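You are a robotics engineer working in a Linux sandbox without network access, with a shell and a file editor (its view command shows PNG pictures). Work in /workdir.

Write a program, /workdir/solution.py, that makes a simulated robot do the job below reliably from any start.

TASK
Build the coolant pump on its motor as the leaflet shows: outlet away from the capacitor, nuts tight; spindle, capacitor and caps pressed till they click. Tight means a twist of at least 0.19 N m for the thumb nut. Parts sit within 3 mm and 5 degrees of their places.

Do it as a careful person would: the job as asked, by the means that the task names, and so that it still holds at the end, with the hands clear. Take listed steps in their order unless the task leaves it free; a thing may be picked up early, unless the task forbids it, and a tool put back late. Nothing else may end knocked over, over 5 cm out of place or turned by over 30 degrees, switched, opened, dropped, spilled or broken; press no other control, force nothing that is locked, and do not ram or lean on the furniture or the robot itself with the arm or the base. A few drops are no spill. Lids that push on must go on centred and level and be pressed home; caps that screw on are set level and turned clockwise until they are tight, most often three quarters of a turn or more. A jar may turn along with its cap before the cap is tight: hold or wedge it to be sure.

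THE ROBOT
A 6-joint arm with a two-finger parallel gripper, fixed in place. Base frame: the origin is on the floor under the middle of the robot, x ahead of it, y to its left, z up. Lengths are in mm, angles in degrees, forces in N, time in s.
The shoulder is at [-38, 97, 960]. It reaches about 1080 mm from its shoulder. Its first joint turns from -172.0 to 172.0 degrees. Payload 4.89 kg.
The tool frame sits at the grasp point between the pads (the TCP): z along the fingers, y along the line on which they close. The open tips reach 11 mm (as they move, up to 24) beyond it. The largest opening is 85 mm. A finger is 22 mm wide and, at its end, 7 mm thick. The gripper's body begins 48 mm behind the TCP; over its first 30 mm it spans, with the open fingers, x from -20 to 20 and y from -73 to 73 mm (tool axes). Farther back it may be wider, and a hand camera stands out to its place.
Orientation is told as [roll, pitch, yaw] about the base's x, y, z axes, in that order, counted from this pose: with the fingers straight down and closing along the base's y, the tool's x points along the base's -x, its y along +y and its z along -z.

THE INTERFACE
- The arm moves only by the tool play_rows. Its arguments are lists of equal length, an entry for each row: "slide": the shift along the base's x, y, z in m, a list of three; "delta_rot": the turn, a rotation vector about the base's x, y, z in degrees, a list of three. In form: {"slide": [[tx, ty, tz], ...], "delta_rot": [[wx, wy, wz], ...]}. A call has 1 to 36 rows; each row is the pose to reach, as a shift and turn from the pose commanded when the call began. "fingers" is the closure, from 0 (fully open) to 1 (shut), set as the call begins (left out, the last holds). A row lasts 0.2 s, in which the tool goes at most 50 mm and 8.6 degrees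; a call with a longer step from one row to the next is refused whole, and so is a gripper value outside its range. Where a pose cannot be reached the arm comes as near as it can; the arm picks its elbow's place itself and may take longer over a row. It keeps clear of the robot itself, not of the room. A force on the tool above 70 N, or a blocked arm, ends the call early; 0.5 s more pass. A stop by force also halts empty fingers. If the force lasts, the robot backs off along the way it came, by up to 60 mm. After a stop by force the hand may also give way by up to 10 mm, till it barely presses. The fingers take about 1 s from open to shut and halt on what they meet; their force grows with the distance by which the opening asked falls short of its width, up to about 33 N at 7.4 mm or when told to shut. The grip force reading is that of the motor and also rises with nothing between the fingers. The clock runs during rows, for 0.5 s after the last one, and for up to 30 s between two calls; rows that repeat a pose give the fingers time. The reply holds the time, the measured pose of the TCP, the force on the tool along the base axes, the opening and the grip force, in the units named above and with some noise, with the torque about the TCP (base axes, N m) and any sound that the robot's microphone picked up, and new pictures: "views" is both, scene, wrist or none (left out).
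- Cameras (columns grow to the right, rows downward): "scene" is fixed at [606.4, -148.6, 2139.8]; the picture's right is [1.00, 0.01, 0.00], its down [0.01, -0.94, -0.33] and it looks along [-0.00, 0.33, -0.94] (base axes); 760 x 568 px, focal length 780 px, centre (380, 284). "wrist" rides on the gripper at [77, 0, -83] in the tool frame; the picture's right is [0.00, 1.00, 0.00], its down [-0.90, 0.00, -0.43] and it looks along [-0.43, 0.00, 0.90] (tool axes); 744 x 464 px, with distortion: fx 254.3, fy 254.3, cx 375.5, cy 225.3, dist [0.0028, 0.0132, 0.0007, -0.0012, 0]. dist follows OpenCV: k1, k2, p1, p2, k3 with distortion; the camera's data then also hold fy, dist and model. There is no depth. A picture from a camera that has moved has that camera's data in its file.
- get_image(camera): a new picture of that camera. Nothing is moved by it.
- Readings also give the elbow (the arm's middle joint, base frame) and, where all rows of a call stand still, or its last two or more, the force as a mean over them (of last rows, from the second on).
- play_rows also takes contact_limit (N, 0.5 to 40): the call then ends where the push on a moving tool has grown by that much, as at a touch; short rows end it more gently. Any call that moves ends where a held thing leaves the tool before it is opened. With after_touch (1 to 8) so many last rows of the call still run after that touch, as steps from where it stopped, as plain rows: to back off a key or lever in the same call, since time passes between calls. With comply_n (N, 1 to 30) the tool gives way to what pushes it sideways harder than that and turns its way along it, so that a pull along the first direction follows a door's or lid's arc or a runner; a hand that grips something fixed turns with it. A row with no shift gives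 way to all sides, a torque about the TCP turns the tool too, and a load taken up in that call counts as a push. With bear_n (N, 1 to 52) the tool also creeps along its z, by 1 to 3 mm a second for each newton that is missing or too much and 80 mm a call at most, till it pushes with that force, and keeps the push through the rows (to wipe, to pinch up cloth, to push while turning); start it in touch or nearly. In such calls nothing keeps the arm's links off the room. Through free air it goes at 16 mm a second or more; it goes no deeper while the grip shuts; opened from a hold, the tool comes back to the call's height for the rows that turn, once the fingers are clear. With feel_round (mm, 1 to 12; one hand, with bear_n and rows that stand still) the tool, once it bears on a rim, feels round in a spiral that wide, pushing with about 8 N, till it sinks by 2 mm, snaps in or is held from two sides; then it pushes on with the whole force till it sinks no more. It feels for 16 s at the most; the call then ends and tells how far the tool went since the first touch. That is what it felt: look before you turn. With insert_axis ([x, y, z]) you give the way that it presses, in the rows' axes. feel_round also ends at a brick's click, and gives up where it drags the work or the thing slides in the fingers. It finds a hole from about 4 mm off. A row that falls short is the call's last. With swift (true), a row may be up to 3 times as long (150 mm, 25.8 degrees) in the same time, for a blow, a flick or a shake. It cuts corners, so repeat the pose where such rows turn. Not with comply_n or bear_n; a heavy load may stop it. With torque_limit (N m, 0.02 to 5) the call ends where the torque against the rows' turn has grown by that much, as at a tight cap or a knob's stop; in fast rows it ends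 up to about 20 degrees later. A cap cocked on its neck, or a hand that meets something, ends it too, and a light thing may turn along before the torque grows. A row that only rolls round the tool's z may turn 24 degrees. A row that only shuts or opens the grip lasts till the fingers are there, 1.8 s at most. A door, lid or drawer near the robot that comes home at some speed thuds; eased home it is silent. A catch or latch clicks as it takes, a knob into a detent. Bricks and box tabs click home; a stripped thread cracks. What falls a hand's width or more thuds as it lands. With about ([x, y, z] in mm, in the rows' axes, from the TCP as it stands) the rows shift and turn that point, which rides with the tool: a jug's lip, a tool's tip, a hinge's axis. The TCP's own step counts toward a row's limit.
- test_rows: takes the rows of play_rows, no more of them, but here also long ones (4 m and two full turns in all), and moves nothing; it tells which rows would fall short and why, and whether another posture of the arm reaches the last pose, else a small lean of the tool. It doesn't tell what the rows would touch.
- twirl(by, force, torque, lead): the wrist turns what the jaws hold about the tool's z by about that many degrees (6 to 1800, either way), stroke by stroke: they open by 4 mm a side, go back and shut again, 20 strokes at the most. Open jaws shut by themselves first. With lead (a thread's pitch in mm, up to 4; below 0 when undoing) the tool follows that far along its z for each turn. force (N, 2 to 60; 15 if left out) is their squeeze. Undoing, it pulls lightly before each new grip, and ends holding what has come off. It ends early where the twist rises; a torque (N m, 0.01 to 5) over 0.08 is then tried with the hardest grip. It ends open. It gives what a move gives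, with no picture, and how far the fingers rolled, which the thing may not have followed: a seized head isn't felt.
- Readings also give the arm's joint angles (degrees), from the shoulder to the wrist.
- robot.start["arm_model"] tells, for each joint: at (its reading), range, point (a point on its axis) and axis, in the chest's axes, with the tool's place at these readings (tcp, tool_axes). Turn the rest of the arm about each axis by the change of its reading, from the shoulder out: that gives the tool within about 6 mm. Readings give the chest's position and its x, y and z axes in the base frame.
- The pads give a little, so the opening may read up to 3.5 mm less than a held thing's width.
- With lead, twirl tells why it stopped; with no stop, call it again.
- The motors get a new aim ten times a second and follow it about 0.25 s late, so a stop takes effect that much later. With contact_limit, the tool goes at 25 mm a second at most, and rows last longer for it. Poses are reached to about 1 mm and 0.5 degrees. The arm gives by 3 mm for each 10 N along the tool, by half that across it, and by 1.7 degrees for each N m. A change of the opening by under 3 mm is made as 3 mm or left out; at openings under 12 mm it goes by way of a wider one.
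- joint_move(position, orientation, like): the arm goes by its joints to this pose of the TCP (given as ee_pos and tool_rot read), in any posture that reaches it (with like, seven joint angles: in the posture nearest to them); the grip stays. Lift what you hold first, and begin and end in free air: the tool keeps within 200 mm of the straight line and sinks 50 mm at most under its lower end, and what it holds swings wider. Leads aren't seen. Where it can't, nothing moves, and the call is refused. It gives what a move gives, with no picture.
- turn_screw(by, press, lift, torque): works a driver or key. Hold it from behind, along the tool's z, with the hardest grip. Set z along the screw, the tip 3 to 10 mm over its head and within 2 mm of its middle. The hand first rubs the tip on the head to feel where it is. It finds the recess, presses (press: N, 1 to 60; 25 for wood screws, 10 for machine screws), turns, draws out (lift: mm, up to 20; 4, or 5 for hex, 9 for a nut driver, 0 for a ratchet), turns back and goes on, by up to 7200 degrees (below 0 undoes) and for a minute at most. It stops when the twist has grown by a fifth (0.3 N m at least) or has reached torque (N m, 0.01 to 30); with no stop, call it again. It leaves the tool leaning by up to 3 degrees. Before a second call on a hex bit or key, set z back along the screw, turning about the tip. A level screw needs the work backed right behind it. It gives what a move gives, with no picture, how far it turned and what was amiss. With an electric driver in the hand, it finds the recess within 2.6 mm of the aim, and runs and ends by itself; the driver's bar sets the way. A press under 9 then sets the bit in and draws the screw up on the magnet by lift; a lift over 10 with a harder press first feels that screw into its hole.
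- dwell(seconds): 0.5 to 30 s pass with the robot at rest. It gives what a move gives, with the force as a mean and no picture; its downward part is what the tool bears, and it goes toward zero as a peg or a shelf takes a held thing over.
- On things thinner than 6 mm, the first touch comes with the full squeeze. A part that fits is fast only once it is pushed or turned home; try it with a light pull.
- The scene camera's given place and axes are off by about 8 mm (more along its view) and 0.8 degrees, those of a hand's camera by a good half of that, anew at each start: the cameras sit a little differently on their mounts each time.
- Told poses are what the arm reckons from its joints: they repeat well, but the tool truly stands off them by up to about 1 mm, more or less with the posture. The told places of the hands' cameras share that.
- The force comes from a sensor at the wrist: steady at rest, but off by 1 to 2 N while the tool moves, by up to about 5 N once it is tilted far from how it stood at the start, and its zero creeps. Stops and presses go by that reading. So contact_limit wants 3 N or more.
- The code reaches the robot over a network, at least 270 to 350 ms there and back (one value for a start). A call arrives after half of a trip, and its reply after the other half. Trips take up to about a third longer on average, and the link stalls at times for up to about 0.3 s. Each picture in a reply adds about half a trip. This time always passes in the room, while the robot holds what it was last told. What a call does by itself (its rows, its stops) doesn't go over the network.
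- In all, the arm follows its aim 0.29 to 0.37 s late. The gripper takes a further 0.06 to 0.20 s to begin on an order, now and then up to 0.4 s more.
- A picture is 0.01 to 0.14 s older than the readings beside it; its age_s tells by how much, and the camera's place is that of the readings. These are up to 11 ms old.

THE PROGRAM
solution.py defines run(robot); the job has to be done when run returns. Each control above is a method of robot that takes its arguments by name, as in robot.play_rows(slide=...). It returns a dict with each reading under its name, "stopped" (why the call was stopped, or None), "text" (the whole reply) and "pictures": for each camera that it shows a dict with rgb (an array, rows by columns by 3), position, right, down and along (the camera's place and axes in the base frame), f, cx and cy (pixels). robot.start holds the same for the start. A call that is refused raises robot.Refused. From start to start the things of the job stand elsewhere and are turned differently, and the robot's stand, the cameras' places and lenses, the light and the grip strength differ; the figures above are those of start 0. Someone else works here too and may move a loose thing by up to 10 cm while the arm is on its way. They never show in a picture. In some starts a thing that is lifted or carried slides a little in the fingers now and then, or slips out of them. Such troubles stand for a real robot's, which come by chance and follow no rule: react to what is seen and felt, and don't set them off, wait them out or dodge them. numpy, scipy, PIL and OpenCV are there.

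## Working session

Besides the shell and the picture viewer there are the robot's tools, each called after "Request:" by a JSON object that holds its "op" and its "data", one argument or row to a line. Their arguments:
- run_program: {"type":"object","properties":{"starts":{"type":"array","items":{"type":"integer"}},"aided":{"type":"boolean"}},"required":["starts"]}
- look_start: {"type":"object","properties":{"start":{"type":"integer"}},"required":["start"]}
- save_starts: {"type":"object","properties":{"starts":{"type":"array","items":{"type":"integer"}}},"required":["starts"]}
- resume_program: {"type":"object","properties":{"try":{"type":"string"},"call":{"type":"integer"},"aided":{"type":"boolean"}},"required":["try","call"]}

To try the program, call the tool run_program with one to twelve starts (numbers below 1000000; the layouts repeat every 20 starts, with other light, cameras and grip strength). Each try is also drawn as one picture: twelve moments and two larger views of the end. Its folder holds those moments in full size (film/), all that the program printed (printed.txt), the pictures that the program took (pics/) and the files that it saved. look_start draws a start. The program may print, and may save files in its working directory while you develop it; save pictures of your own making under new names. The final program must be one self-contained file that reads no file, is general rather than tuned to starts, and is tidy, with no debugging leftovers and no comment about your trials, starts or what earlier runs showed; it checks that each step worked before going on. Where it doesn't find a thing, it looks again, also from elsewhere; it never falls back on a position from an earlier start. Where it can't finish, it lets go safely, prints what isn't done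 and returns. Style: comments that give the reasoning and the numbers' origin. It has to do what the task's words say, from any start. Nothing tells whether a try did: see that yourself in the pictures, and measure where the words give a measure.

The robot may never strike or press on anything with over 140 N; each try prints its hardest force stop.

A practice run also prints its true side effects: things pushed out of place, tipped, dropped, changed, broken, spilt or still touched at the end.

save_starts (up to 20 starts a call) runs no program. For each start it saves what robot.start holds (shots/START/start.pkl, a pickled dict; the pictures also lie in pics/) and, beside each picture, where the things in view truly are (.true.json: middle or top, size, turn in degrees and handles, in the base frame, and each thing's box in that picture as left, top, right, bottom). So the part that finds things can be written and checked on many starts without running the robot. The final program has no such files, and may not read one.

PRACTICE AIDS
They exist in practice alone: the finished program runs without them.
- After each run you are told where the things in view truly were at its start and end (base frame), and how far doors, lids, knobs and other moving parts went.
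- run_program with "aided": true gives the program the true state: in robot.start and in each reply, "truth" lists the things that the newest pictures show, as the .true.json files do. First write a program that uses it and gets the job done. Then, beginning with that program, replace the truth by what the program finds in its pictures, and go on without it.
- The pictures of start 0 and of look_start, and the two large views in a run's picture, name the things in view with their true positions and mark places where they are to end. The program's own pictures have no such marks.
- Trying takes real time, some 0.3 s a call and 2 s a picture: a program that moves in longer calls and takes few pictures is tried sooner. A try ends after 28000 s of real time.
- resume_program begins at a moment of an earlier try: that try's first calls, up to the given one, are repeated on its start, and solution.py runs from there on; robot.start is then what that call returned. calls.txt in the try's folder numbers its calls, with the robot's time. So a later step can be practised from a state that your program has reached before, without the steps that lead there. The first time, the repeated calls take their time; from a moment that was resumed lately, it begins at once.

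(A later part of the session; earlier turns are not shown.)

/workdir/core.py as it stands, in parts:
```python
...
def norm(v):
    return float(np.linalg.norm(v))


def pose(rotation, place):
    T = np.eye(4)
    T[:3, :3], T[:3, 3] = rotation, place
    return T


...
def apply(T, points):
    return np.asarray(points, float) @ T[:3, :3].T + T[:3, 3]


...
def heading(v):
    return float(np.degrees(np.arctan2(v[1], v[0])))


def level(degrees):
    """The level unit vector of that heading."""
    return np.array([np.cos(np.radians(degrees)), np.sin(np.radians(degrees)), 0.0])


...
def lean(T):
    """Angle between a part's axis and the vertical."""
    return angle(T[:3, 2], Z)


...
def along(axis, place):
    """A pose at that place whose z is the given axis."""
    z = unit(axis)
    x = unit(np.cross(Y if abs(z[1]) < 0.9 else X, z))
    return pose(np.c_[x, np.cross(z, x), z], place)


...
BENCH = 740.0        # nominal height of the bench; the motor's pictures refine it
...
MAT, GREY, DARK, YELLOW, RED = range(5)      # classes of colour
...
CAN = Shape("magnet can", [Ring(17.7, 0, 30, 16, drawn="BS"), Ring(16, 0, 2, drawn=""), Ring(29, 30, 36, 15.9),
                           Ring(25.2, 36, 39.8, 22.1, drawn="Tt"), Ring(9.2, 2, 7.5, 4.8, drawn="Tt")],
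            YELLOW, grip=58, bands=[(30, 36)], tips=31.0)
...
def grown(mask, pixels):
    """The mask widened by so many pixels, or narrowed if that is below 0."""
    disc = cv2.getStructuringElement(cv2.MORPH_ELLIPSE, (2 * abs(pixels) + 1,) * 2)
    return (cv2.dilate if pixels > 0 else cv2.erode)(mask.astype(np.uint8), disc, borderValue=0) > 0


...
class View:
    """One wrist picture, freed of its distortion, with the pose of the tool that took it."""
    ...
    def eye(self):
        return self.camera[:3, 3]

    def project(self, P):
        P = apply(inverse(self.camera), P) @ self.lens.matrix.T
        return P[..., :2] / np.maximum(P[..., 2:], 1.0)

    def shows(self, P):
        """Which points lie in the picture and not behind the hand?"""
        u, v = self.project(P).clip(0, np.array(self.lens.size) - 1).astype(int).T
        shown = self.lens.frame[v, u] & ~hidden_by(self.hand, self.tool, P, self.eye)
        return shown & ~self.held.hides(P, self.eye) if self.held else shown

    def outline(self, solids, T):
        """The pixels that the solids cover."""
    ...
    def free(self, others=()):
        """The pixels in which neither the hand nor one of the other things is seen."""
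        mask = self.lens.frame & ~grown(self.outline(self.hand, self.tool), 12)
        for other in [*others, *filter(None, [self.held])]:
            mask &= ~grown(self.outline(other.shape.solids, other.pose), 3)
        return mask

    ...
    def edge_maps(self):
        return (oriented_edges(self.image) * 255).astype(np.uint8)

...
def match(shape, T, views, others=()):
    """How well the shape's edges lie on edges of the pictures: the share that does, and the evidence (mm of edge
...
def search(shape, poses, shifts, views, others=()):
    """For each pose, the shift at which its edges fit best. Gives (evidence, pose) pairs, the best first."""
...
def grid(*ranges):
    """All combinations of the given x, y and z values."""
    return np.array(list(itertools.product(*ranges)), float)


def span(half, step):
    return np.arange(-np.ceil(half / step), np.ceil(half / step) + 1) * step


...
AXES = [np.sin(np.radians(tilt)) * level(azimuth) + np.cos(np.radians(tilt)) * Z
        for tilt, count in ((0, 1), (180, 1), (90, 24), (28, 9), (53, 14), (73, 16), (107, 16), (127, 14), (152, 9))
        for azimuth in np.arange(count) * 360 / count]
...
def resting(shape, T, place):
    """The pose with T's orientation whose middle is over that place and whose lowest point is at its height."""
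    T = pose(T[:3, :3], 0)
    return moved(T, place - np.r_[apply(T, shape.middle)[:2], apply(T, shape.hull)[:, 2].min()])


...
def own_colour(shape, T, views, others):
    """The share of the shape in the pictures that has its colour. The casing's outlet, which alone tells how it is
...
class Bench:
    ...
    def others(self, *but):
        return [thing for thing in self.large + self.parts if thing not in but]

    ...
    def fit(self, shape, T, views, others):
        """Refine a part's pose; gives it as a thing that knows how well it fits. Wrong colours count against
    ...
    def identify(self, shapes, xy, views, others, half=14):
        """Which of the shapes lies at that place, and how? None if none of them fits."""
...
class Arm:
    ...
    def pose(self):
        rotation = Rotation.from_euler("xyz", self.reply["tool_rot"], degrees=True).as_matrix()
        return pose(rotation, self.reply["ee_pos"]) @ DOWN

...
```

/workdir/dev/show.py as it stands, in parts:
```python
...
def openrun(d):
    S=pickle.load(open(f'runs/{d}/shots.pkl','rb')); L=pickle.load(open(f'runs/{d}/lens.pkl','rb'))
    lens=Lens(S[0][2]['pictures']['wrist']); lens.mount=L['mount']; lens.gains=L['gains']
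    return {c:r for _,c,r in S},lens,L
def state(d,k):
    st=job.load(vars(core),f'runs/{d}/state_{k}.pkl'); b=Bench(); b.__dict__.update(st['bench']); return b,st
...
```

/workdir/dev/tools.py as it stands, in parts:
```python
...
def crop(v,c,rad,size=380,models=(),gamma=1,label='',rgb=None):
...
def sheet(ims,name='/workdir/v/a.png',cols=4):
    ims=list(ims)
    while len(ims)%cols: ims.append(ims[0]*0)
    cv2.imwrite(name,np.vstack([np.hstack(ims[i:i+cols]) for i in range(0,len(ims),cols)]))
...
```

```bash
cd /workdir && for d in 026_start14 027_start41 027_start43 027_start44 027_start52 028_start43; do echo "== $d"; grep -h "left the tool\|thud" runs/$d/replies.txt 2>/dev/null | cut -c1-230; done; for s in 47 56 57 59 60 62 63; do echo "=== $s"; grep  "DROP\|recovered" runs/030_start$s/log.txt | uniq -f2 | cut -c1-170 | head -8; done
```

```text
== 026_start14
== 027_start41
[195] play_rows ee_pos: [320.6, 378.5, 815.0] | gripper_width: 0.0 | stopped in row 11: the held thing left the tool; the commanded pose is now the measured one
[222] play_rows ee_pos: [281.0, 398.2, 940.1] | gripper_width: 0.0 | stopped in row 5: the held thing left the tool; the commanded pose is now the measured one
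[340] play_rows ee_pos: [666.3, -60.3, 892.5] | gripper_width: 0.0 | heard: thud | stopped in row 2: the held thing left the tool; the commanded pose is now the measured one
== 027_start43
[198] play_rows ee_pos: [178.4, 543.4, 778.1] | gripper_width: 4.0 | stopped in row 3: the held thing left the tool; the commanded pose is now the measured one
[223] play_rows ee_pos: [179.1, 544.2, 767.3] | gripper_width: 4.0 | stopped in row 3: the held thing left the tool; the commanded pose is now the measured one
[249] play_rows ee_pos: [178.9, 545.6, 778.2] | gripper_width: 4.0 | stopped in row 3: the held thing left the tool; the commanded pose is now the measured one
== 027_start44
[239] play_rows ee_pos: [411.3, 167.8, 906.8] | gripper_width: 0.0 | stopped in row 4: the held thing left the tool; the commanded pose is now the measured one
[339] play_rows ee_pos: [637.4, -32.6, 966.2] | gripper_width: 0.0 | heard: thud | stopped in row 30: the held thing left the tool; the commanded pose is now the measured one
[340] play_rows ee_pos: [637.4, -32.5, 966.2] | gripper_width: 3.9 | heard: thud
[367] play_rows ee_pos: [40.4, 479.1, 1050.0] | gripper_width: 0.0 | heard: thud | stopped in row 7: the held thing left the tool; the commanded pose is now the measured one
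[368] play_rows ee_pos: [40.2, 479.1, 1050.0] | gripper_width: 3.9 | heard: thud, thud, thud
== 027_start52
[144] play_rows ee_pos: [428.5, 407.0, 939.6] | gripper_width: 0.0 | heard: thud | stopped in row 18: the held thing left the tool; the commanded pose is now the measured one
[169] play_rows ee_pos: [370.5, 430.2, 778.0] | gripper_width: 2.9 | stopped in row 1: the held thing left the tool; the commanded pose is now the measured one
[201] play_rows ee_pos: [475.0, 300.9, 894.6] | gripper_width: 0.0 | stopped in row 1: the held thing left the tool; the commanded pose is now the measured one
== 028_start43
[257] play_rows ee_pos: [436.1, 544.4, 923.9] | gripper_width: 0.0 | heard: thud | stopped in row 16: the held thing left the tool; the commanded pose is now the measured one
[301] play_rows ee_pos: [438.2, 548.0, 939.2] | gripper_width: 0.0 | heard: thud | stopped in row 12: the held thing left the tool; the commanded pose is now the measured one
=== 47
[16 77] recovered [('gnet can', 222.0, 686.0, 770.0, 0)]
[28 156] DROP hover [536.1 546.1 868.9] from goal [-0.  -0.  24.7]
[40 194] recovered [('gnet can', 536.0, 546.0, 933.0, 0), ('gnet can', 539.0, 547.0, 853.0, 11)]
[65 304] DROP rise [372.3 648.9 874.9] from goal [-164.1  103.1   51.3]
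[78 346] recovered [(' spindle', 372.0, 648.0, 827.0, 0), (' spindle', 372.0, 648.0, 782.0, 0)]
[93 450] recovered [(' spindle', 372.0, 648.0, 782.0, 0)]
=== 56
[17 76] recovered [('gnet can', 375.0, 858.0, 760.0, 0)]
[29 171] DROP rise [371.9 848.6 829.4] from goal [-162.3  340.8  -14.7]
[41 208] recovered [('gnet can', 375.0, 858.0, 804.0, 0), ('gnet can', 288.0, 888.0, 760.0, 180)]
[143 691] recovered [('gnet can', 306.0, 880.0, 804.0, 0), ('gnet can', 305.0, 880.0, 830.0, 0), ('gnet can', 305.0, 880.0, 760.0, 0)]
[197 927] DROP near [528.1 513.8 915. ] from goal [-6.2  6.3 91.5]
[209 964] recovered [(' spindle', 409.0, 635.0, 827.0, 0), (' spindle', 225.0, 720.0, 749.0, 79)]
[361 1706] recovered [(' spindle', 540.0, 512.0, 844.0, 46)]
=== 57
[19 86] recovered [('gnet can', 381.0, 672.0, 760.0, 0)]
[29 159] DROP near [448.6 421.2 915. ] from goal [-11.6  43.1  70.9]
[43 203] recovered [('gnet can', 300.0, 400.0, 760.0, 0)]
[78 358] DROP carry [356.2 451.1 915. ] from goal [-104.    73.    91.6]
[93 406] recovered [(' spindle', 350.0, 464.0, 745.0, 93)]
[155 698] recovered [(' spindle', 340.0, 440.0, 744.0, 93)]
[217 984] recovered [(' spindle', 610.0, 433.0, 745.0, 93)]
=== 59
[20 83] recovered [('gnet can', 185.0, 419.0, 760.0, 0)]
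[32 161] DROP hover [404.7 364.6 868.6] from goal [-0.1 -0.  24.8]
[47 204] recovered [('gnet can', 404.0, 370.0, 855.0, 22)]
=== 60
[17 76] recovered [('gnet can', 450.0, 734.0, 760.0, 0)]
[27 146] DROP rise [450.8 733.9 797.3] from goal [-143.7  353.1  -46.8]
[40 190] recovered [('gnet can', 450.0, 734.0, 804.0, 0)]
[110 510] DROP near [589.  385.2 915. ] from goal [-5.6  4.2 91.5]
[123 551] recovered [(' spindle', 599.0, 375.0, 855.0, 85)]
=== 62
[18 79] recovered [('gnet can', 544.0, 518.0, 760.0, 0)]
[28 149] DROP carry [429.4 479.1 915.1] from goal [115.7  38.6  71.2]
[42 193] recovered []
[135 638] DROP hover [313.6 440.4 853.2] from goal [-0.   0.1 29.9]
[150 684] recovered [(' spindle', 315.0, 446.0, 844.0, 47)]
=== 63
[17 81] recovered [('gnet can', 216.0, 535.0, 760.0, 0)]
[29 158] DROP hover [495.8 370.8 868.7] from goal [ 0.  -0.  24.8]
[42 200] recovered [('gnet can', 496.0, 370.0, 933.0, 1), ('gnet can', 496.0, 370.0, 834.0, 0)]
[55 278] DROP rise [358.2 641.6 875. ] from goal [-137.5  271.1   51.6]
[67 314] recovered [(' spindle', 359.0, 642.0, 827.0, 0), (' spindle', 359.0, 641.0, 782.0, 0)]
[107 586] recovered [(' spindle', 359.0, 641.0, 782.0, 0)]
```

View /workdir/start0/pics/000_scene.png

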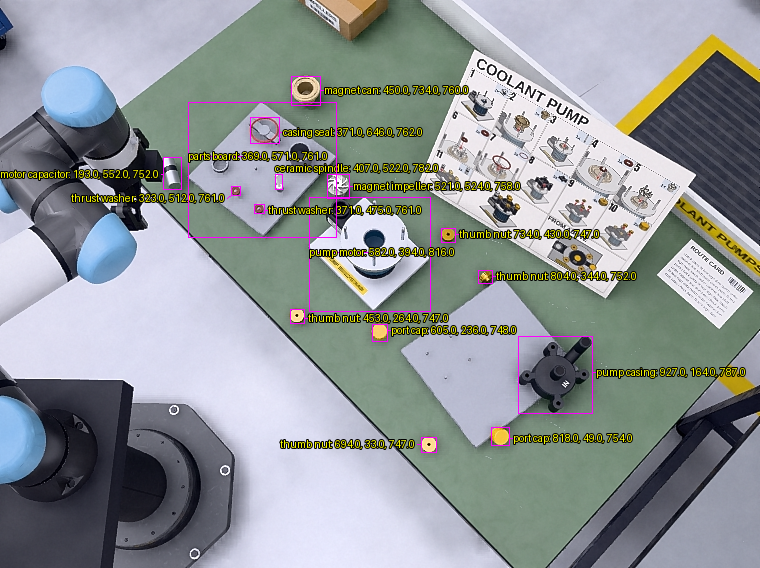

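```bash
cd /workdir && cat > dev/t1.py <<'E'
from dev.show import *
ims=[]
for s,calls,c in ((58,(109,110),(523,335,849)),(60,None,(599,375,855)),(48,(274,275),(489,495,769)),(53,(44,45),(504,322,855)),(57,None,(350,464,745)),(56,None,(225,720,749))):
    d=f'030_start{s}'; R,lens,L=openrun(d)
    lo={60:110,57:78,56:197}.get(s)
    if calls is None:
        vs=[(k,View(r,lens)) for k,r in R.items() if lo+2<k<lo+22]
        vs=[(k,v) for k,v in vs if v.shows(np.array([c],float)).all()]
        vs.sort(key=lambda kv:norm(kv[1].eye-c)); vs=[vs[0],vs[-2]]
    else: vs=[(k,View(R[k],lens)) for k in calls]
    for k,v in vs: ims.append(crop(v,c,70,300,label=f'{s} {k} d{norm(v.eye-c):.0f}'))
sheet(ims,cols=4)
E
python3 -m dev.t1
```

```text
(no output)
```

View /workdir/v/a.png

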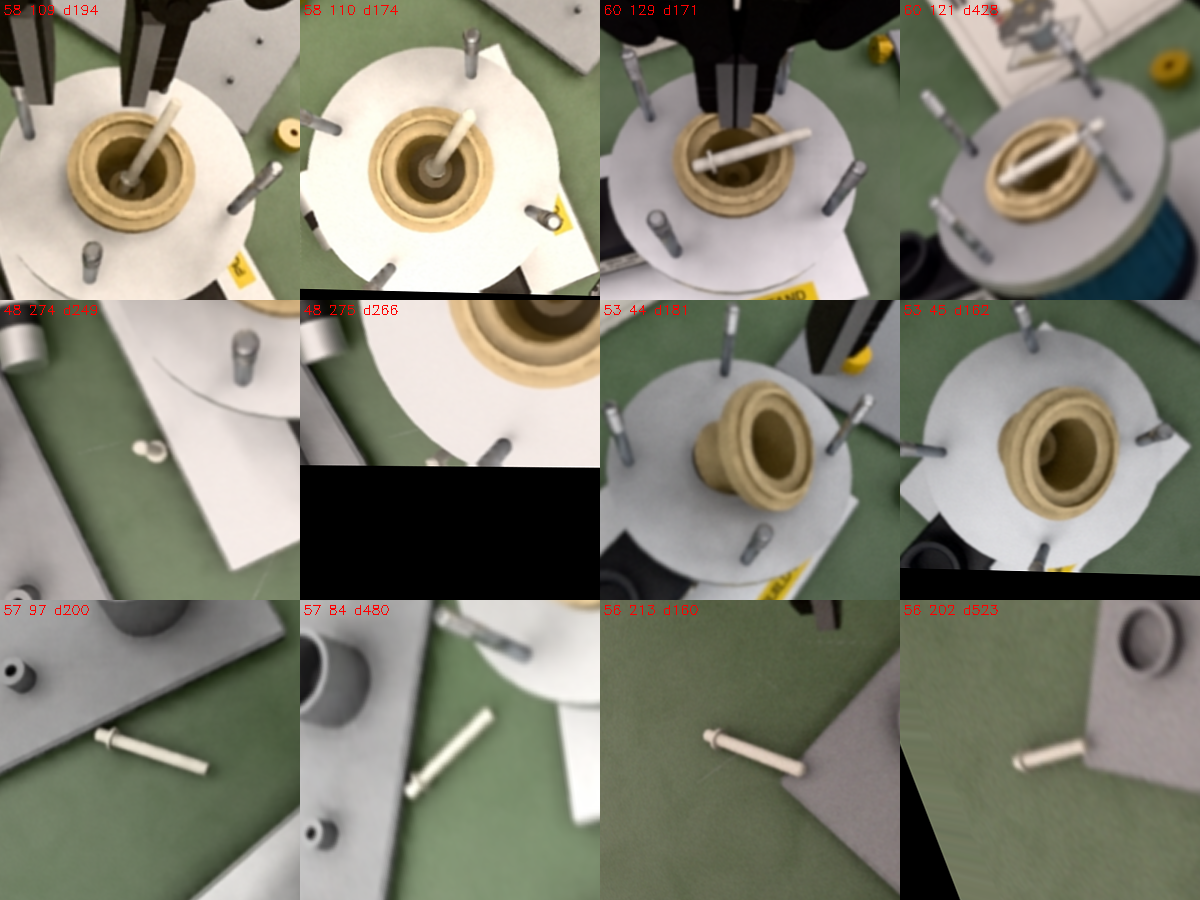

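```bash
cd /workdir && tail -3 runs/030_start54/calls.txt | cut -c1-200; cat runs/030_start54/printed.txt | tail; ls -la runs/030_start54; du -sh runs; df -h . | tail -1; for s in 57 56; do echo "=== $s"; grep -v "pump d\|survey" runs/030_start$s/log.txt | cut -c1-190 | sed -n '1,75p' | awk 'NR>12'; done
```

```text
149 710.6 s play_rows
150 713.0 s play_rows
151 715.5 s play_rows
magnet can: the part slipped out of the fingers
magnet can: no magnet can is to be seen
total 1508
drwxr-xr-x   4 agent agent    4096 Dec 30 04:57 .
drwxr-xr-x 104 agent agent    4096 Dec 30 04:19 ..
-rw-r--r--   1 agent agent    3191 Jan  1  1970 calls.txt
drwxr-xr-x   2 agent agent    4096 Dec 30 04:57 film
-rw-r--r--   1 agent agent 1396926 Jan  1  1970 film.png
-rw-r--r--   1 agent agent    2513 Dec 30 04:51 log.txt
drwxr-xr-x   2 agent agent   12288 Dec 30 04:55 pics
-rw-r--r--   1 agent agent      88 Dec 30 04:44 printed.txt
-rw-r--r--   1 agent agent     162 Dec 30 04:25 replies.txt
-rw-r--r--   1 agent agent  102005 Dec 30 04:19 solution.py
11G	runs
/dev/vda        252G   12G   70G  15% /
=== 57
[60 297] hold d [-0.6 -0.   0.1] 0 sh 0.51 0.00 w 58.00 at [460.2 378.3 873.6] err [ 0.2  0.3 -0.4] lean 0/0
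[62 303] lower False 98.14 [-0.2  0.1 -0.7] off [-0.1  0.3] False
[63 307] lower True 73.74 [-0.8  0.   2.5] off [-0.1 -0.2] False
[67 316] locate [ 0.9  0.4 -0. ] 1.40 0.54 0.96
[67 316] == state 1 call 67 real 707
[71 335] inspect spindle -> spindle at [282.8 502.3 782.1] err [-0.2  0.3  0.1] lean 0/0 sh 0.54 ev 61
[78 358] hold d [-0.3 -0.1 -0. ] 0 sh 0.41 0.21 w 5.90 at [282.6 502.3 826.8] err [-0.4  0.3 -0.2] lean 0/0
[78 358] picked tilt 0.00 slant 0.00 width 5.90
[78 358] DROP carry [356.2 451.1 915. ] from goal [-104.    73.    91.6]
[81 364] TROUBLE Trouble('the part slipped out of the fingers')
[93 406] recovered [(' spindle', 350.0, 464.0, 745.0, 93)]
[95 444] locate [-1.7 -3.5  7.4] 2.19 0.26 0.01
[99 463] inspect spindle -> spindle at [349.7 463.9 744.4] err [-0.3 -0.1 -0.6] lean 93/93 sh 0.80 ev 165
[106 498] hold d [-0.2 -0.2 -0. ] 0 sh 0.68 0.04 w 5.90 at [349.2 463.1 789.6] err [-0.8  0.1 -0.4] lean 93/93
[106 498] picked tilt -2.00 slant -95.00 width 5.90
[112 516] set down tilt -5.00 at [340.  434.  745.4] err [ -0.    0.  -69.6] lean 90/90
[116 539] inspect spindle -> spindle at [340.4 435.1 744.2] err [-0.6  0.1  0.2] lean 93/93 sh 0.79 ev 162
[123 573] hold d [-0.8 -0.1 -0.1] 0 sh 0.71 0.01 w 5.90 at [341.4 435.4 789.2] err [ 0.4 -0.6  0.2] lean 93/93
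[123 573] picked tilt -2.09 slant -95.00 width 5.90
[129 590] set down tilt -5.00 at [340.  434.  745.4] err [  0.    0.  -69.6] lean 90/90
[133 613] inspect spindle -> spindle at [338.7 434.  745.9] err [-1.3  0.   1.9] lean 96/93 sh 0.79 ev 159
[141 648] TROUBLE Trouble('the fingers did not close on the spindle')
[155 698] recovered [(' spindle', 340.0, 440.0, 744.0, 93)]
[159 752] inspect spindle -> spindle at [338.9 440.5 745.2] err [-1.1  0.5  1.2] lean 94/93 sh 0.79 ev 162
[166 784] hold d [ 0.7 -0.1  0.2] 0 sh 0.70 0.05 w 5.90 at [339.7 440.5 790.9] err [-0.3  0.5  0.9] lean 94/93
[166 784] picked tilt 10.95 slant 105.00 width 5.90
[172 801] set down tilt 15.00 at [340.  434.  745.5] err [  1.    0.  -69.5] lean 90/89
[176 822] inspect spindle -> spindle at [339.6 434.2 743.9] err [-0.4  0.2 -0.1] lean 93/93 sh 0.79 ev 163
[185 857] hold d [-0.1 -0.1 -0. ] 0 sh 0.66 0.04 w 5.90 at [339.5 433.4 788.4] err [-0.5  0.4 -0.6] lean 93/93
[185 857] picked tilt 12.22 slant 105.00 width 5.90
[192 884] set down tilt 15.00 at [610.  434.  745.4] err [ -1.    1.  -70.6] lean 90/90
[196 905] inspect spindle -> spindle at [610.4 433.7 745.2] err [-0.6  0.7  1.2] lean 93/93 sh 0.79 ev 165
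[204 936] TROUBLE Trouble('the fingers did not close on the spindle')
[217 984] recovered [(' spindle', 610.0, 433.0, 745.0, 93)]
[221 1034] inspect spindle -> spindle at [609.7 434.1 745.2] err [-0.3  1.1  0.2] lean 93/93 sh 0.78 ev 164
[230 1072] TROUBLE Trouble('the fingers did not close on the spindle')
[230 1072] FAILED 1
=== 56
[72 388] hold d [-0.  -0.1  0.7] 0 sh 0.56 0.01 w 57.70 at [292.2 873.5 807.6] err [-0.8  0.5 -0.4] lean 70/69
[72 388] picked tilt -24.18 slant 45.00 width 57.70
[79 413] set down tilt 45.00 at [306. 881. 760.] err [ -1.   0. -70.] lean 0/1
[84 444] inspect magnet can -> magnet can at [307.  881.  759.8] err [-0.   0.  -0.2] lean 0/0 sh 0.52 ev 259
[91 482] hold d [-0.5 -0.   0.3] 0 sh 0.43 0.01 w 57.70 at [307.2 881.7 804.6] err [ 0.2  0.7 -0.4] lean 0/0
[91 482] picked tilt 0.00 slant 0.00 width 57.70
[97 499] set down tilt 0.00 at [306. 881. 760.] err [  0.   1. -70.] lean 0/0
[101 522] inspect magnet can -> magnet can at [306.  880.6 759.9] err [ 0.  -0.4 -0.1] lean 0/0 sh 0.52 ev 261
[110 562] hold d [-0.6 -0.1  0.2] 0 sh 0.43 -0.02 w 57.70 at [306.3 881.5 803.9] err [ 0.3  0.5 -0.1] lean 0/0
[110 562] picked tilt 0.00 slant 0.00 width 57.70
[116 578] set down tilt 0.00 at [306. 881. 760.] err [  1.   1. -71.] lean 0/0
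[120 602] inspect magnet can -> magnet can at [305.9 880.2 760.3] err [-0.1  0.2  0.3] lean 0/0 sh 0.52 ev 256
[127 638] hold d [-0.3 -0.   0.5] 0 sh 0.42 0.02 w 57.70 at [306.2 880.3 804.1] err [0.2 0.3 0.1] lean 0/0
[127 638] picked tilt 0.00 slant 0.00 width 57.70
[133 654] set down tilt 0.00 at [306.  881.  759.9] err [  1.    1.  -70.1] lean 0/0
[133 654] TROUBLE Trouble('the magnet can could not be set upright')
[143 691] recovered [('gnet can', 306.0, 880.0, 804.0, 0), ('gnet can', 305.0, 880.0, 830.0, 0), ('gnet can', 305.0, 880.0, 760.0, 0)]
[148 748] inspect magnet can -> magnet can at [305.3 879.9 759.7] err [ 0.3 -0.1 -0.3] lean 0/0 sh 0.51 ev 236
[156 785] hold d [-0.8 -0.1  0.1] 0 sh 0.43 -0.03 w 57.70 at [305.7 880.7 804.6] err [-0.3  0.7 -0.4] lean 0/0
[156 785] picked tilt 0.00 slant 0.00 width 57.70
[163 810] set down tilt 0.00 at [156. 761. 760.] err [  1.   1. -70.] lean 0/0
[167 830] inspect magnet can -> magnet can at [155.9 760.7 760.1] err [-0.1 -0.3  0.1] lean 0/0 sh 0.54 ev 306
[175 857] hold d [-0.2 -0.   0.4] 0 sh 0.41 0.01 w 57.10 at [155.7 760.5 804.8] err [ 0.7  0.5 -0.2] lean 0/0
[175 857] picked tilt 0.00 slant 0.00 width 57.10
[176 863] hold d [-0.2  0.   0.4] 0 sh 0.44 0.01 w 57.10 at [534.1 506.9 932.7] err [ 0.1 -0.1 -0.3] lean 0/0
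[178 869] hold d [-0.3 -0.   0.5] 0 sh 0.46 -0.01 w 57.10 at [534.4 507.5 873.9] err [ 0.4  0.5 -0.1] lean 0/0
[180 874] lower False 98.80 [-0.8 -0.4 -0.1] off [-0.  -0.1] False
[181 878] lower False 74.10 [-1.1 -0.6  3. ] off [-0.2 -0.7] False
[185 887] locate [-0.3  0.1 -0.6] 0.81 0.49 0.98
[185 887] == state 1 call 185 real 1715
[189 904] inspect spindle -> spindle at [408.9 635.2 782. ] err [-0.1  0.2  0. ] lean 0/0 sh 0.54 ev 61
[197 927] hold d [-0.3 -0.1 -0.1] 0 sh 0.37 0.03 w 6.10 at [409.  635.5 827.1] err [0.  0.5 0.1] lean 0/0
[197 927] picked tilt 0.00 slant 0.00 width 6.10
[197 927] DROP near [528.1 513.8 915. ] from goal [-6.2  6.3 91.5]
[200 933] TROUBLE Trouble('the part slipped out of the fingers')
[209 964] recovered [(' spindle', 409.0, 635.0, 827.0, 0), (' spindle', 225.0, 720.0, 749.0, 79)]
[211 1002] locate [-3.4 -2.4 -0.2] 2.36 0.24 0.00
[215 1024] inspect spindle -> spindle at [224.8 719.5 750.2] err [-0.2 -0.5  1.2] lean 82/79 sh 0.73 ev 142
[222 1056] hold d [ 0. -0.  0.] 0 sh 0.49 0.05 w 6.10 at [225.6 719.5 794.8] err [-0.4 -0.5  0.8] lean 82/79
[222 1056] picked tilt -2.16 slant 80.00 width 6.10
[230 1085] set down tilt -20.00 at [156. 761. 748.] err [ -0.   0. -70.] lean 100/97
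[234 1108] inspect spindle -> spindle at [157.2 759.6 745.6] err [ 0.2 -0.4  0.6] lean 95/93 sh 0.79 ev 157
[242 1138] hold d [-0.6  0.1 -0.1] 0 sh 0.73 0.01 w 5.50 at [157.8 759.1 790.8] err [0.8 0.1 1.8] lean 95/93
[242 1138] picked tilt -24.99 slant 70.00 width 5.50
[249 1164] set down tilt 58.00 at [156.  761.  768.3] err [  2.    0.  -70.7] lean 12/10
[253 1186] inspect spindle -> spindle at [133.2 759.8 744.7] err [ 8.2  0.8 -0.3] lean 91/93 sh 0.70 ev 105
[261 1219] hold d [-0.4  0.2 -0. ] 0 sh 0.36 0.07 w 6.10 at [132.8 759.9 789.2] err [8.8 0.9 0.2] lean 91/93
[261 1219] picked tilt 55.80 slant -35.00 width 6.10
[269 1251] set down tilt -35.00 at [156.  761.  768.3] err [  0.    0.  -78.7] lean 0/2
[273 1273] inspect spindle -> spindle at [135.4 760.5 745.8] err [14.4  0.5  0.8] lean 92/93 sh 0.60 ev 13
[281 1304] hold d [-0.2 -0.1 -0. ] 0 sh 0.34 0.18 w 6.10 at [135.2 761.2 790.3] err [14.2  1.2  1.3] lean 92/93
[281 1304] picked tilt 57.13 slant -35.00 width 6.10
[283 1315] hold d [-0.3 -0.1 -0. ] 0 sh 0.33 0.13 w 6.10 at [534.8 507.9 940.9] err [ -0.2  -1.1 -14.1] lean 0/1
[284 1320] hold d [-0.2 -0.1 -0. ] 0 sh 0.33 0.05 w 6.10 at [534.4 507.7 861.6] err [ -0.6  -1.3 -14.4] lean 0/1
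[288 1329] lower False 74.22 [0.2 0.1 0.1] off [0.5 0.1] False
[289 1331] lower False 72.22 [ 0.2 -0.1  0. ] off [ 0.6 -0.1] False
[293 1342] locate [ 0.7 -5.2  3.4] 4.17 0.39 0.60
[298 1357] press touch False 71.39
[304 1383] inspect spindle -> None
[316 1465] inspect spindle -> None
[321 1497] inspect spindle -> None
[345 1626] inspect spindle -> None
[349 1652] inspect spindle -> spindle at [300.7 718.  746.4] err [-239.3  206.   -97.6] lean 92/46 sh 0.55 ev 16
```

```bash
cd /workdir && cat > dev/t1.py <<'E'
from dev.show import *
ims=[]
for s,calls,c in ((48,(43,44,45,46),(326,351,763)),(48,(207,208,209,210),(326,351,763)),(49,(61,62,63,64),(675,379,773))):
    d=f'030_start{s}'; R,lens,L=openrun(d)
    for k in calls:
        if k in R: v=View(R[k],lens); ims.append(crop(v,c,110,300,label=f'{s} {k} d{norm(v.eye-c):.0f}'))
sheet(ims,cols=4)
# brightness of mat / spindle / board
for s,c in ((57,(350,464,745)),(56,(225,720,749)),(60,(599,375,855)),(58,(523,335,849))):
    d=f'030_start{s}'; R,lens,L=openrun(d); b,st=state(d,1); out=[]
    for k,r in list(R.items())[::3]:
        v=View(r,lens); g=(v.image*lens.gains)[...,1]
        m=np.median(g[(v.colours==MAT)&v.free()])
        face=grown(v.outline(b.kit.shape.solids[:1],b.kit.pose),-4)&v.free()
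        t=[t for t in r['truth'] if 'spindle' in t['name']]
        sp=''
        if t and v.shows(np.array([t[0]['centre']],float)).all():
            u,w=v.project(np.array(t[0]['centre'],float)).round().astype(int); sp=int(g[w-1:w+2,u-1:u+2].max())
        out.append(f"{m:.0f}/{np.percentile(g[face],80) if face.sum()>200 else 0:.0f}/{sp}")
    print(s,' '.join(out))
E
python3 -m dev.t1; grep survey runs/030_start48/log.txt | cut -c1-420 | head -3
```

```text
57 98/132/ 100/133/158 98/126/ 94/0/ 96/117/ 93/127/117 89/123/ 91/115/ 102/136/133 96/0/ 99/131/153 93/126/123 95/124/137 95/127/131 90/122/120 97/121/147 97/123/123 91/0/ 91/99/ 96/127/162 94/129/175 97/123/173 94/119/154 93/122/178 87/114/131 90/119/174 105/138/178 100/134/ 97/121/ 91/0/ 84/112/166 81/117/129 94/125/182 98/141/159 82/120/179 92/114/165 97/129/126 88/115/159 106/0/182 77/110/160
56 98/0/ 99/134/151 105/148/149 104/151/156 93/134/129 101/149/154 108/132/ 109/144/185 95/135/133 112/158/149 94/119/131 108/154/152 101/125/137 90/133/ 96/120/136 101/121/ 112/139/152 98/117/ 104/129/149 97/116/ 94/130/ 104/147/141 99/135/ 99/120/ 98/124/ 98/129/ 100/147/142 98/145/142 102/133/153 114/157/216 102/137/202 101/0/ 104/117/205 106/135/220 100/122/207 94/142/210 105/134/219 101/141/199 105/133/223 110/153/214 96/145/81 101/149/169 92/0/ 115/153/170 108/150/185 108/155/187 104/134/ 107/0/ 107/0/ 112/154/ 102/137/ 100/128/ 95/133/ 108/0/ 95/0/ 107/142/ 107/142/133 110/154/188 108/0/ 104/138/140 96/136/163 103/0/ 104/139/ 108/150/ 106/0/ 101/0/ 99/0/ 107/148/197 104/138/152 109/0/ 105/0/ 107/135/ 103/125/ 109/0/ 109/0/ 104/146/ 104/141/ 106/136/ 105/148/ 94/0/ 99/0/ 90/141/
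60 98/0/ 109/148/161 100/135/137 102/137/135 98/127/130 97/131/135 100/126/ 106/143/ 101/139/ 108/0/ 101/133/ 98/122/ 91/127/ 99/131/ 102/125/114 102/135/ 105/139/131 98/138/133 102/129/142 108/149/216 114/151/ 104/144/200 96/122/186 101/137/177 95/131/181 105/135/204 103/135/221 102/0/ 113/0/ 108/145/ 98/136/ 107/0/ 111/152/213 110/144/ 105/145/210 96/0/ 94/110/ 114/0/ 111/148/201 106/148/ 105/0/ 106/146/197 99/132/ 100/137/198 105/0/ 97/0/ 119/0/
58 98/130/139 96/122/ 88/113/125 89/0/ 92/126/137 91/125/ 79/118/114 97/130/140 94/0/ 92/124/122 83/114/ 88/129/136 89/116/ 84/111/ 89/118/129 93/124/141 96/125/144 95/127/142 90/120/130 93/123/ 92/121/119 91/121/102 95/0/ 93/120/ 93/123/ 96/0/ 92/122/134 86/115/ 92/0/ 100/133/147 97/130/ 85/118/ 89/112/ 95/127/ 93/119/128 97/131/ 89/0/ 96/0/ 98/0/ 90/119/113 99/127/ 98/124/ 99/130/140 100/0/ 86/0/
[17 75] survey [('thrust', 354, 487), ('thrust', 310, 527), ('spindl', 395, 531), ('seal', 367, 657), ('someth', 457, 983), ('someth', 1147, 343), ('casing', 816, 70), ('someth', 437, 1074), ('magnet', 311, 376), ('capaci', 532, 590), ('port c', 388, 275), ('impell', 214, 544), ('port c', 699, -4), ('thumb ', 806, 395), ('thumb ', 653, 362), ('thumb ', 765, 179), ('thumb ', 526, 279)]
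[40 184] survey [('thrust', 354, 487), ('thrust', 310, 527), ('spindl', 394, 531), ('seal', 367, 657), ('someth', 457, 982), ('someth', 1145, 341), ('casing', 816, 70), ('someth', 427, 1077), ('magnet', 325, 351), ('capaci', 531, 591), ('port c', 388, 275), ('impell', 214, 544), ('port c', 699, -4), ('thumb ', 805, 395), ('thumb ', 765, 179), ('thumb ', 653, 362), ('thumb ', 526, 279)]
[56 283] survey [('thrust', 354, 487), ('thrust', 310, 527), ('spindl', 395, 531), ('seal', 367, 657), ('someth', 460, 998), ('someth', 1144, 340), ('casing', 816, 70), ('magnet', 325, 351), ('capaci', 532, 591), ('port c', 388, 275), ('port c', 699, -4), ('impell', 214, 544), ('thumb ', 806, 395), ('thumb ', 654, 362), ('thumb ', 765, 180), ('thumb ', 526, 279)]
```

View /workdir/v/a.png

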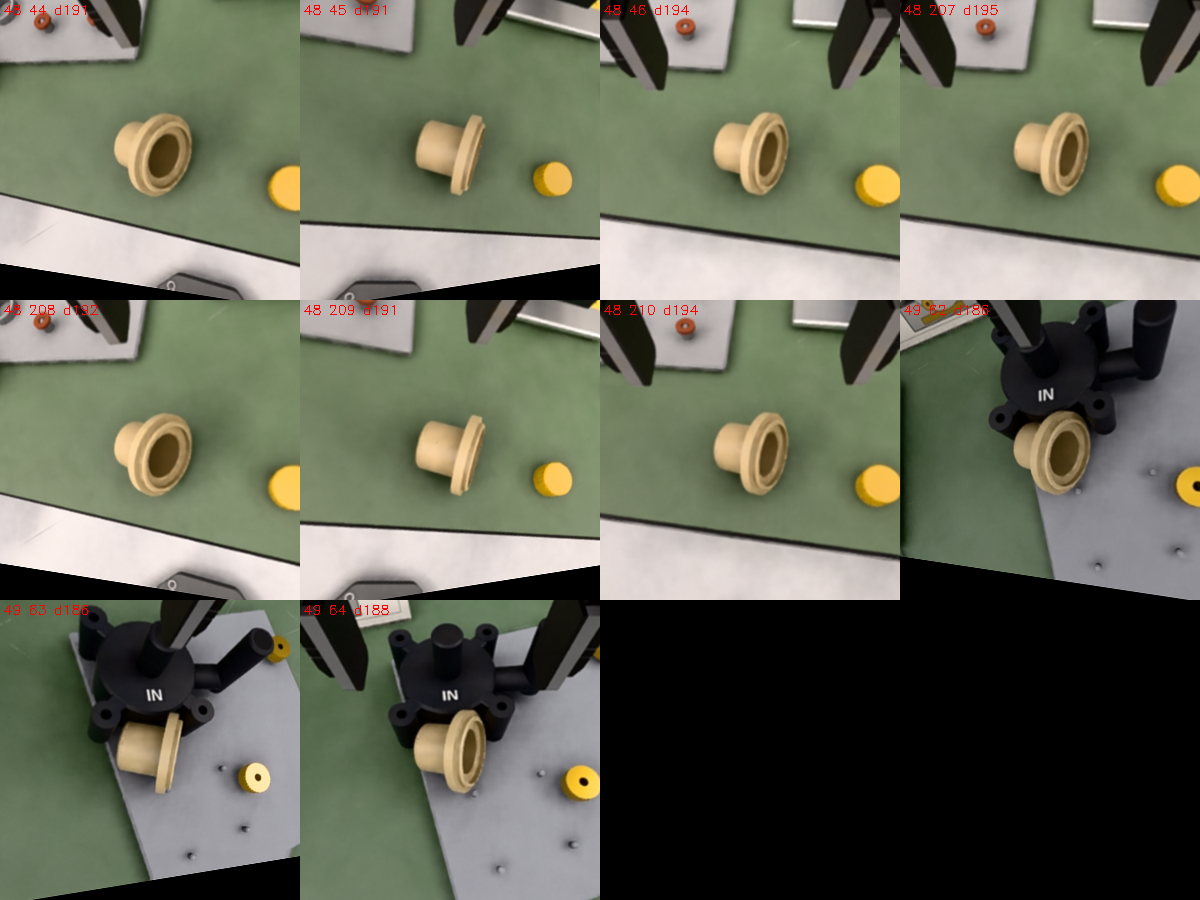

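```bash
cd /workdir && cat > dev/t1.py <<'E'
from dev.show import *
d='030_start48'; R,lens,L=openrun(d); b,st=state(d,1)
b.parts=[p for p in b.parts if p.shape is not CAN]
vs=[View(R[k],lens) for k in (208,209,210)]
t=b.identify([CAN],np.array([325,351.]),vs,b.others()); print(t.share,t.evidence,match(CAN,t.pose,vs),own_colour(CAN,t.pose,vs,()))
T=t.pose
vs=[View(R[k],lens) for k in (44,45,46)]
f=b.fit(CAN,T,vs,b.others()); print(f.share,f.evidence,match(CAN,f.pose,vs),own_colour(CAN,f.pose,vs,()),lens.gains)
pal=np.array([(0,160,0),(160,160,160),(30,30,30),(255,255,0),(255,0,0)],'f4')
sheet([crop(v,t.middle,60,300,models=[(CAN.solids,f.pose)]) for v in vs]+[crop(v,t.middle,60,300,rgb=pal[v.colours]) for v in vs],cols=3)
v=vs[1]; rgb=v.image*lens.gains; m=grown(v.outline(CAN.solids,T),-2); r,g,bb=np.log(rgb[m]+12).T; print(np.percentile(r-g,(10,50,90)),np.percentile(r-bb,(10,50,90)),np.median(rgb[v.colours==MAT],0))
E
python3 -m dev.t1
```

```text
Traceback (most recent call last):
  File "/workdir/dev/t1.py", line 5, in <module>
    t=b.identify([CAN],np.array([325,351.]),vs,b.others()); print(t.share,t.evidence,match(CAN,t.pose,vs),own_colour(CAN,t.pose,vs,()))
                                                                  ^^^^^^^
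AttributeError: 'NoneType' object has no attribute 'share'
```

View /workdir/v/a.png

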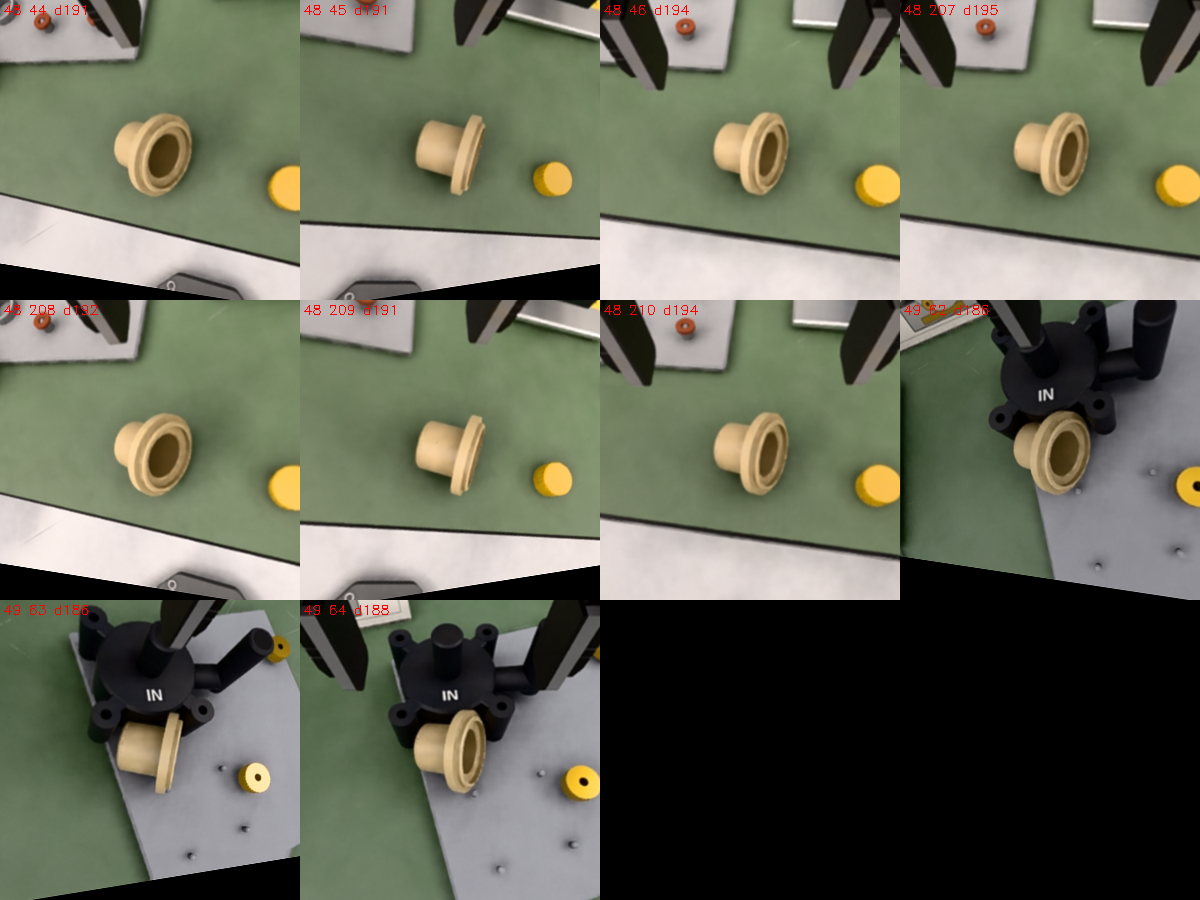

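```bash
cd /workdir && cat > dev/t1.py <<'E'
from dev.show import *
d='030_start48'; R,lens,L=openrun(d); b,st=state(d,1)
b.parts=[p for p in b.parts if p.shape is not CAN]
vs=[View(R[k],lens) for k in (44,45,46)]
fits=[b.fit(CAN,resting(CAN,along(np.sin(1.2)*level(a)+np.cos(1.2)*Z,0),np.array([326,351,740.])),vs,b.others()) for a in range(0,360,15)]
f=max(fits,key=lambda f:f.evidence); print(f.share,f.evidence,match(CAN,f.pose,vs),own_colour(CAN,f.pose,vs,()),lens.gains,heading(f.pose[:3,2]),lean(f.pose),f.middle)
place=np.array([325,351,740.]); step=(vs[0].eye[2]-BENCH)/170
res=search(CAN,[resting(CAN,along(a,0),place) for a in AXES],grid(span(14,step),span(14,step),(0,)),vs[:2])
for s,T in res[:14]: print(round(s,1),round(heading(T[:3,2])),round(lean(T)),apply(T,CAN.middle))
print(search(CAN,[f.pose],grid(span(2,step),span(2,step),(0,)),vs[:2])[0][0])
pal=np.array([(0,160,0),(160,160,160),(30,30,30),(255,255,0),(255,0,0)],'f4')
sheet([crop(v,f.middle,60,300,models=[(CAN.solids,f.pose)]) for v in vs]+[crop(v,f.middle,60,300,rgb=np.repeat(v.edge_maps.max(0)[...,None],3,2).astype('f4')) for v in vs],cols=3)
E
python3 -m dev.t1
```

```text
0.5934908734583844 382.32816647586475 (0.5934908734583844, 382.32816647586475) 0.9795825771324864 [0.69 0.74 0.73] -59.20914965796204 69.35338472261917 [325.19 351.3  763.78]
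24.4 -67 73 [323.82 349.82 764.5 ]
7.5 -45 73 [322.63 349.82 764.56]
1.4 -40 152 [322.63 351.   769.27]
-2.8 0 152 [325.   349.82 769.26]
-5.2 80 152 [327.37 345.08 769.39]
-5.3 -51 53 [325.   349.82 765.98]
-5.8 120 152 [330.92 347.45 769.33]
-6.8 160 152 [329.74 347.45 769.26]
-7.3 -51 127 [325.   348.63 772.63]
-9.8 -60 90 [323.82 353.37 768.64]
-10.3 -77 53 [323.82 351.   766.03]
-10.8 -80 152 [323.82 352.18 769.39]
-11.3 77 127 [327.37 341.52 772.71]
-11.4 0 180 [326.18 354.55 759.9 ]
101.72745098039215
```

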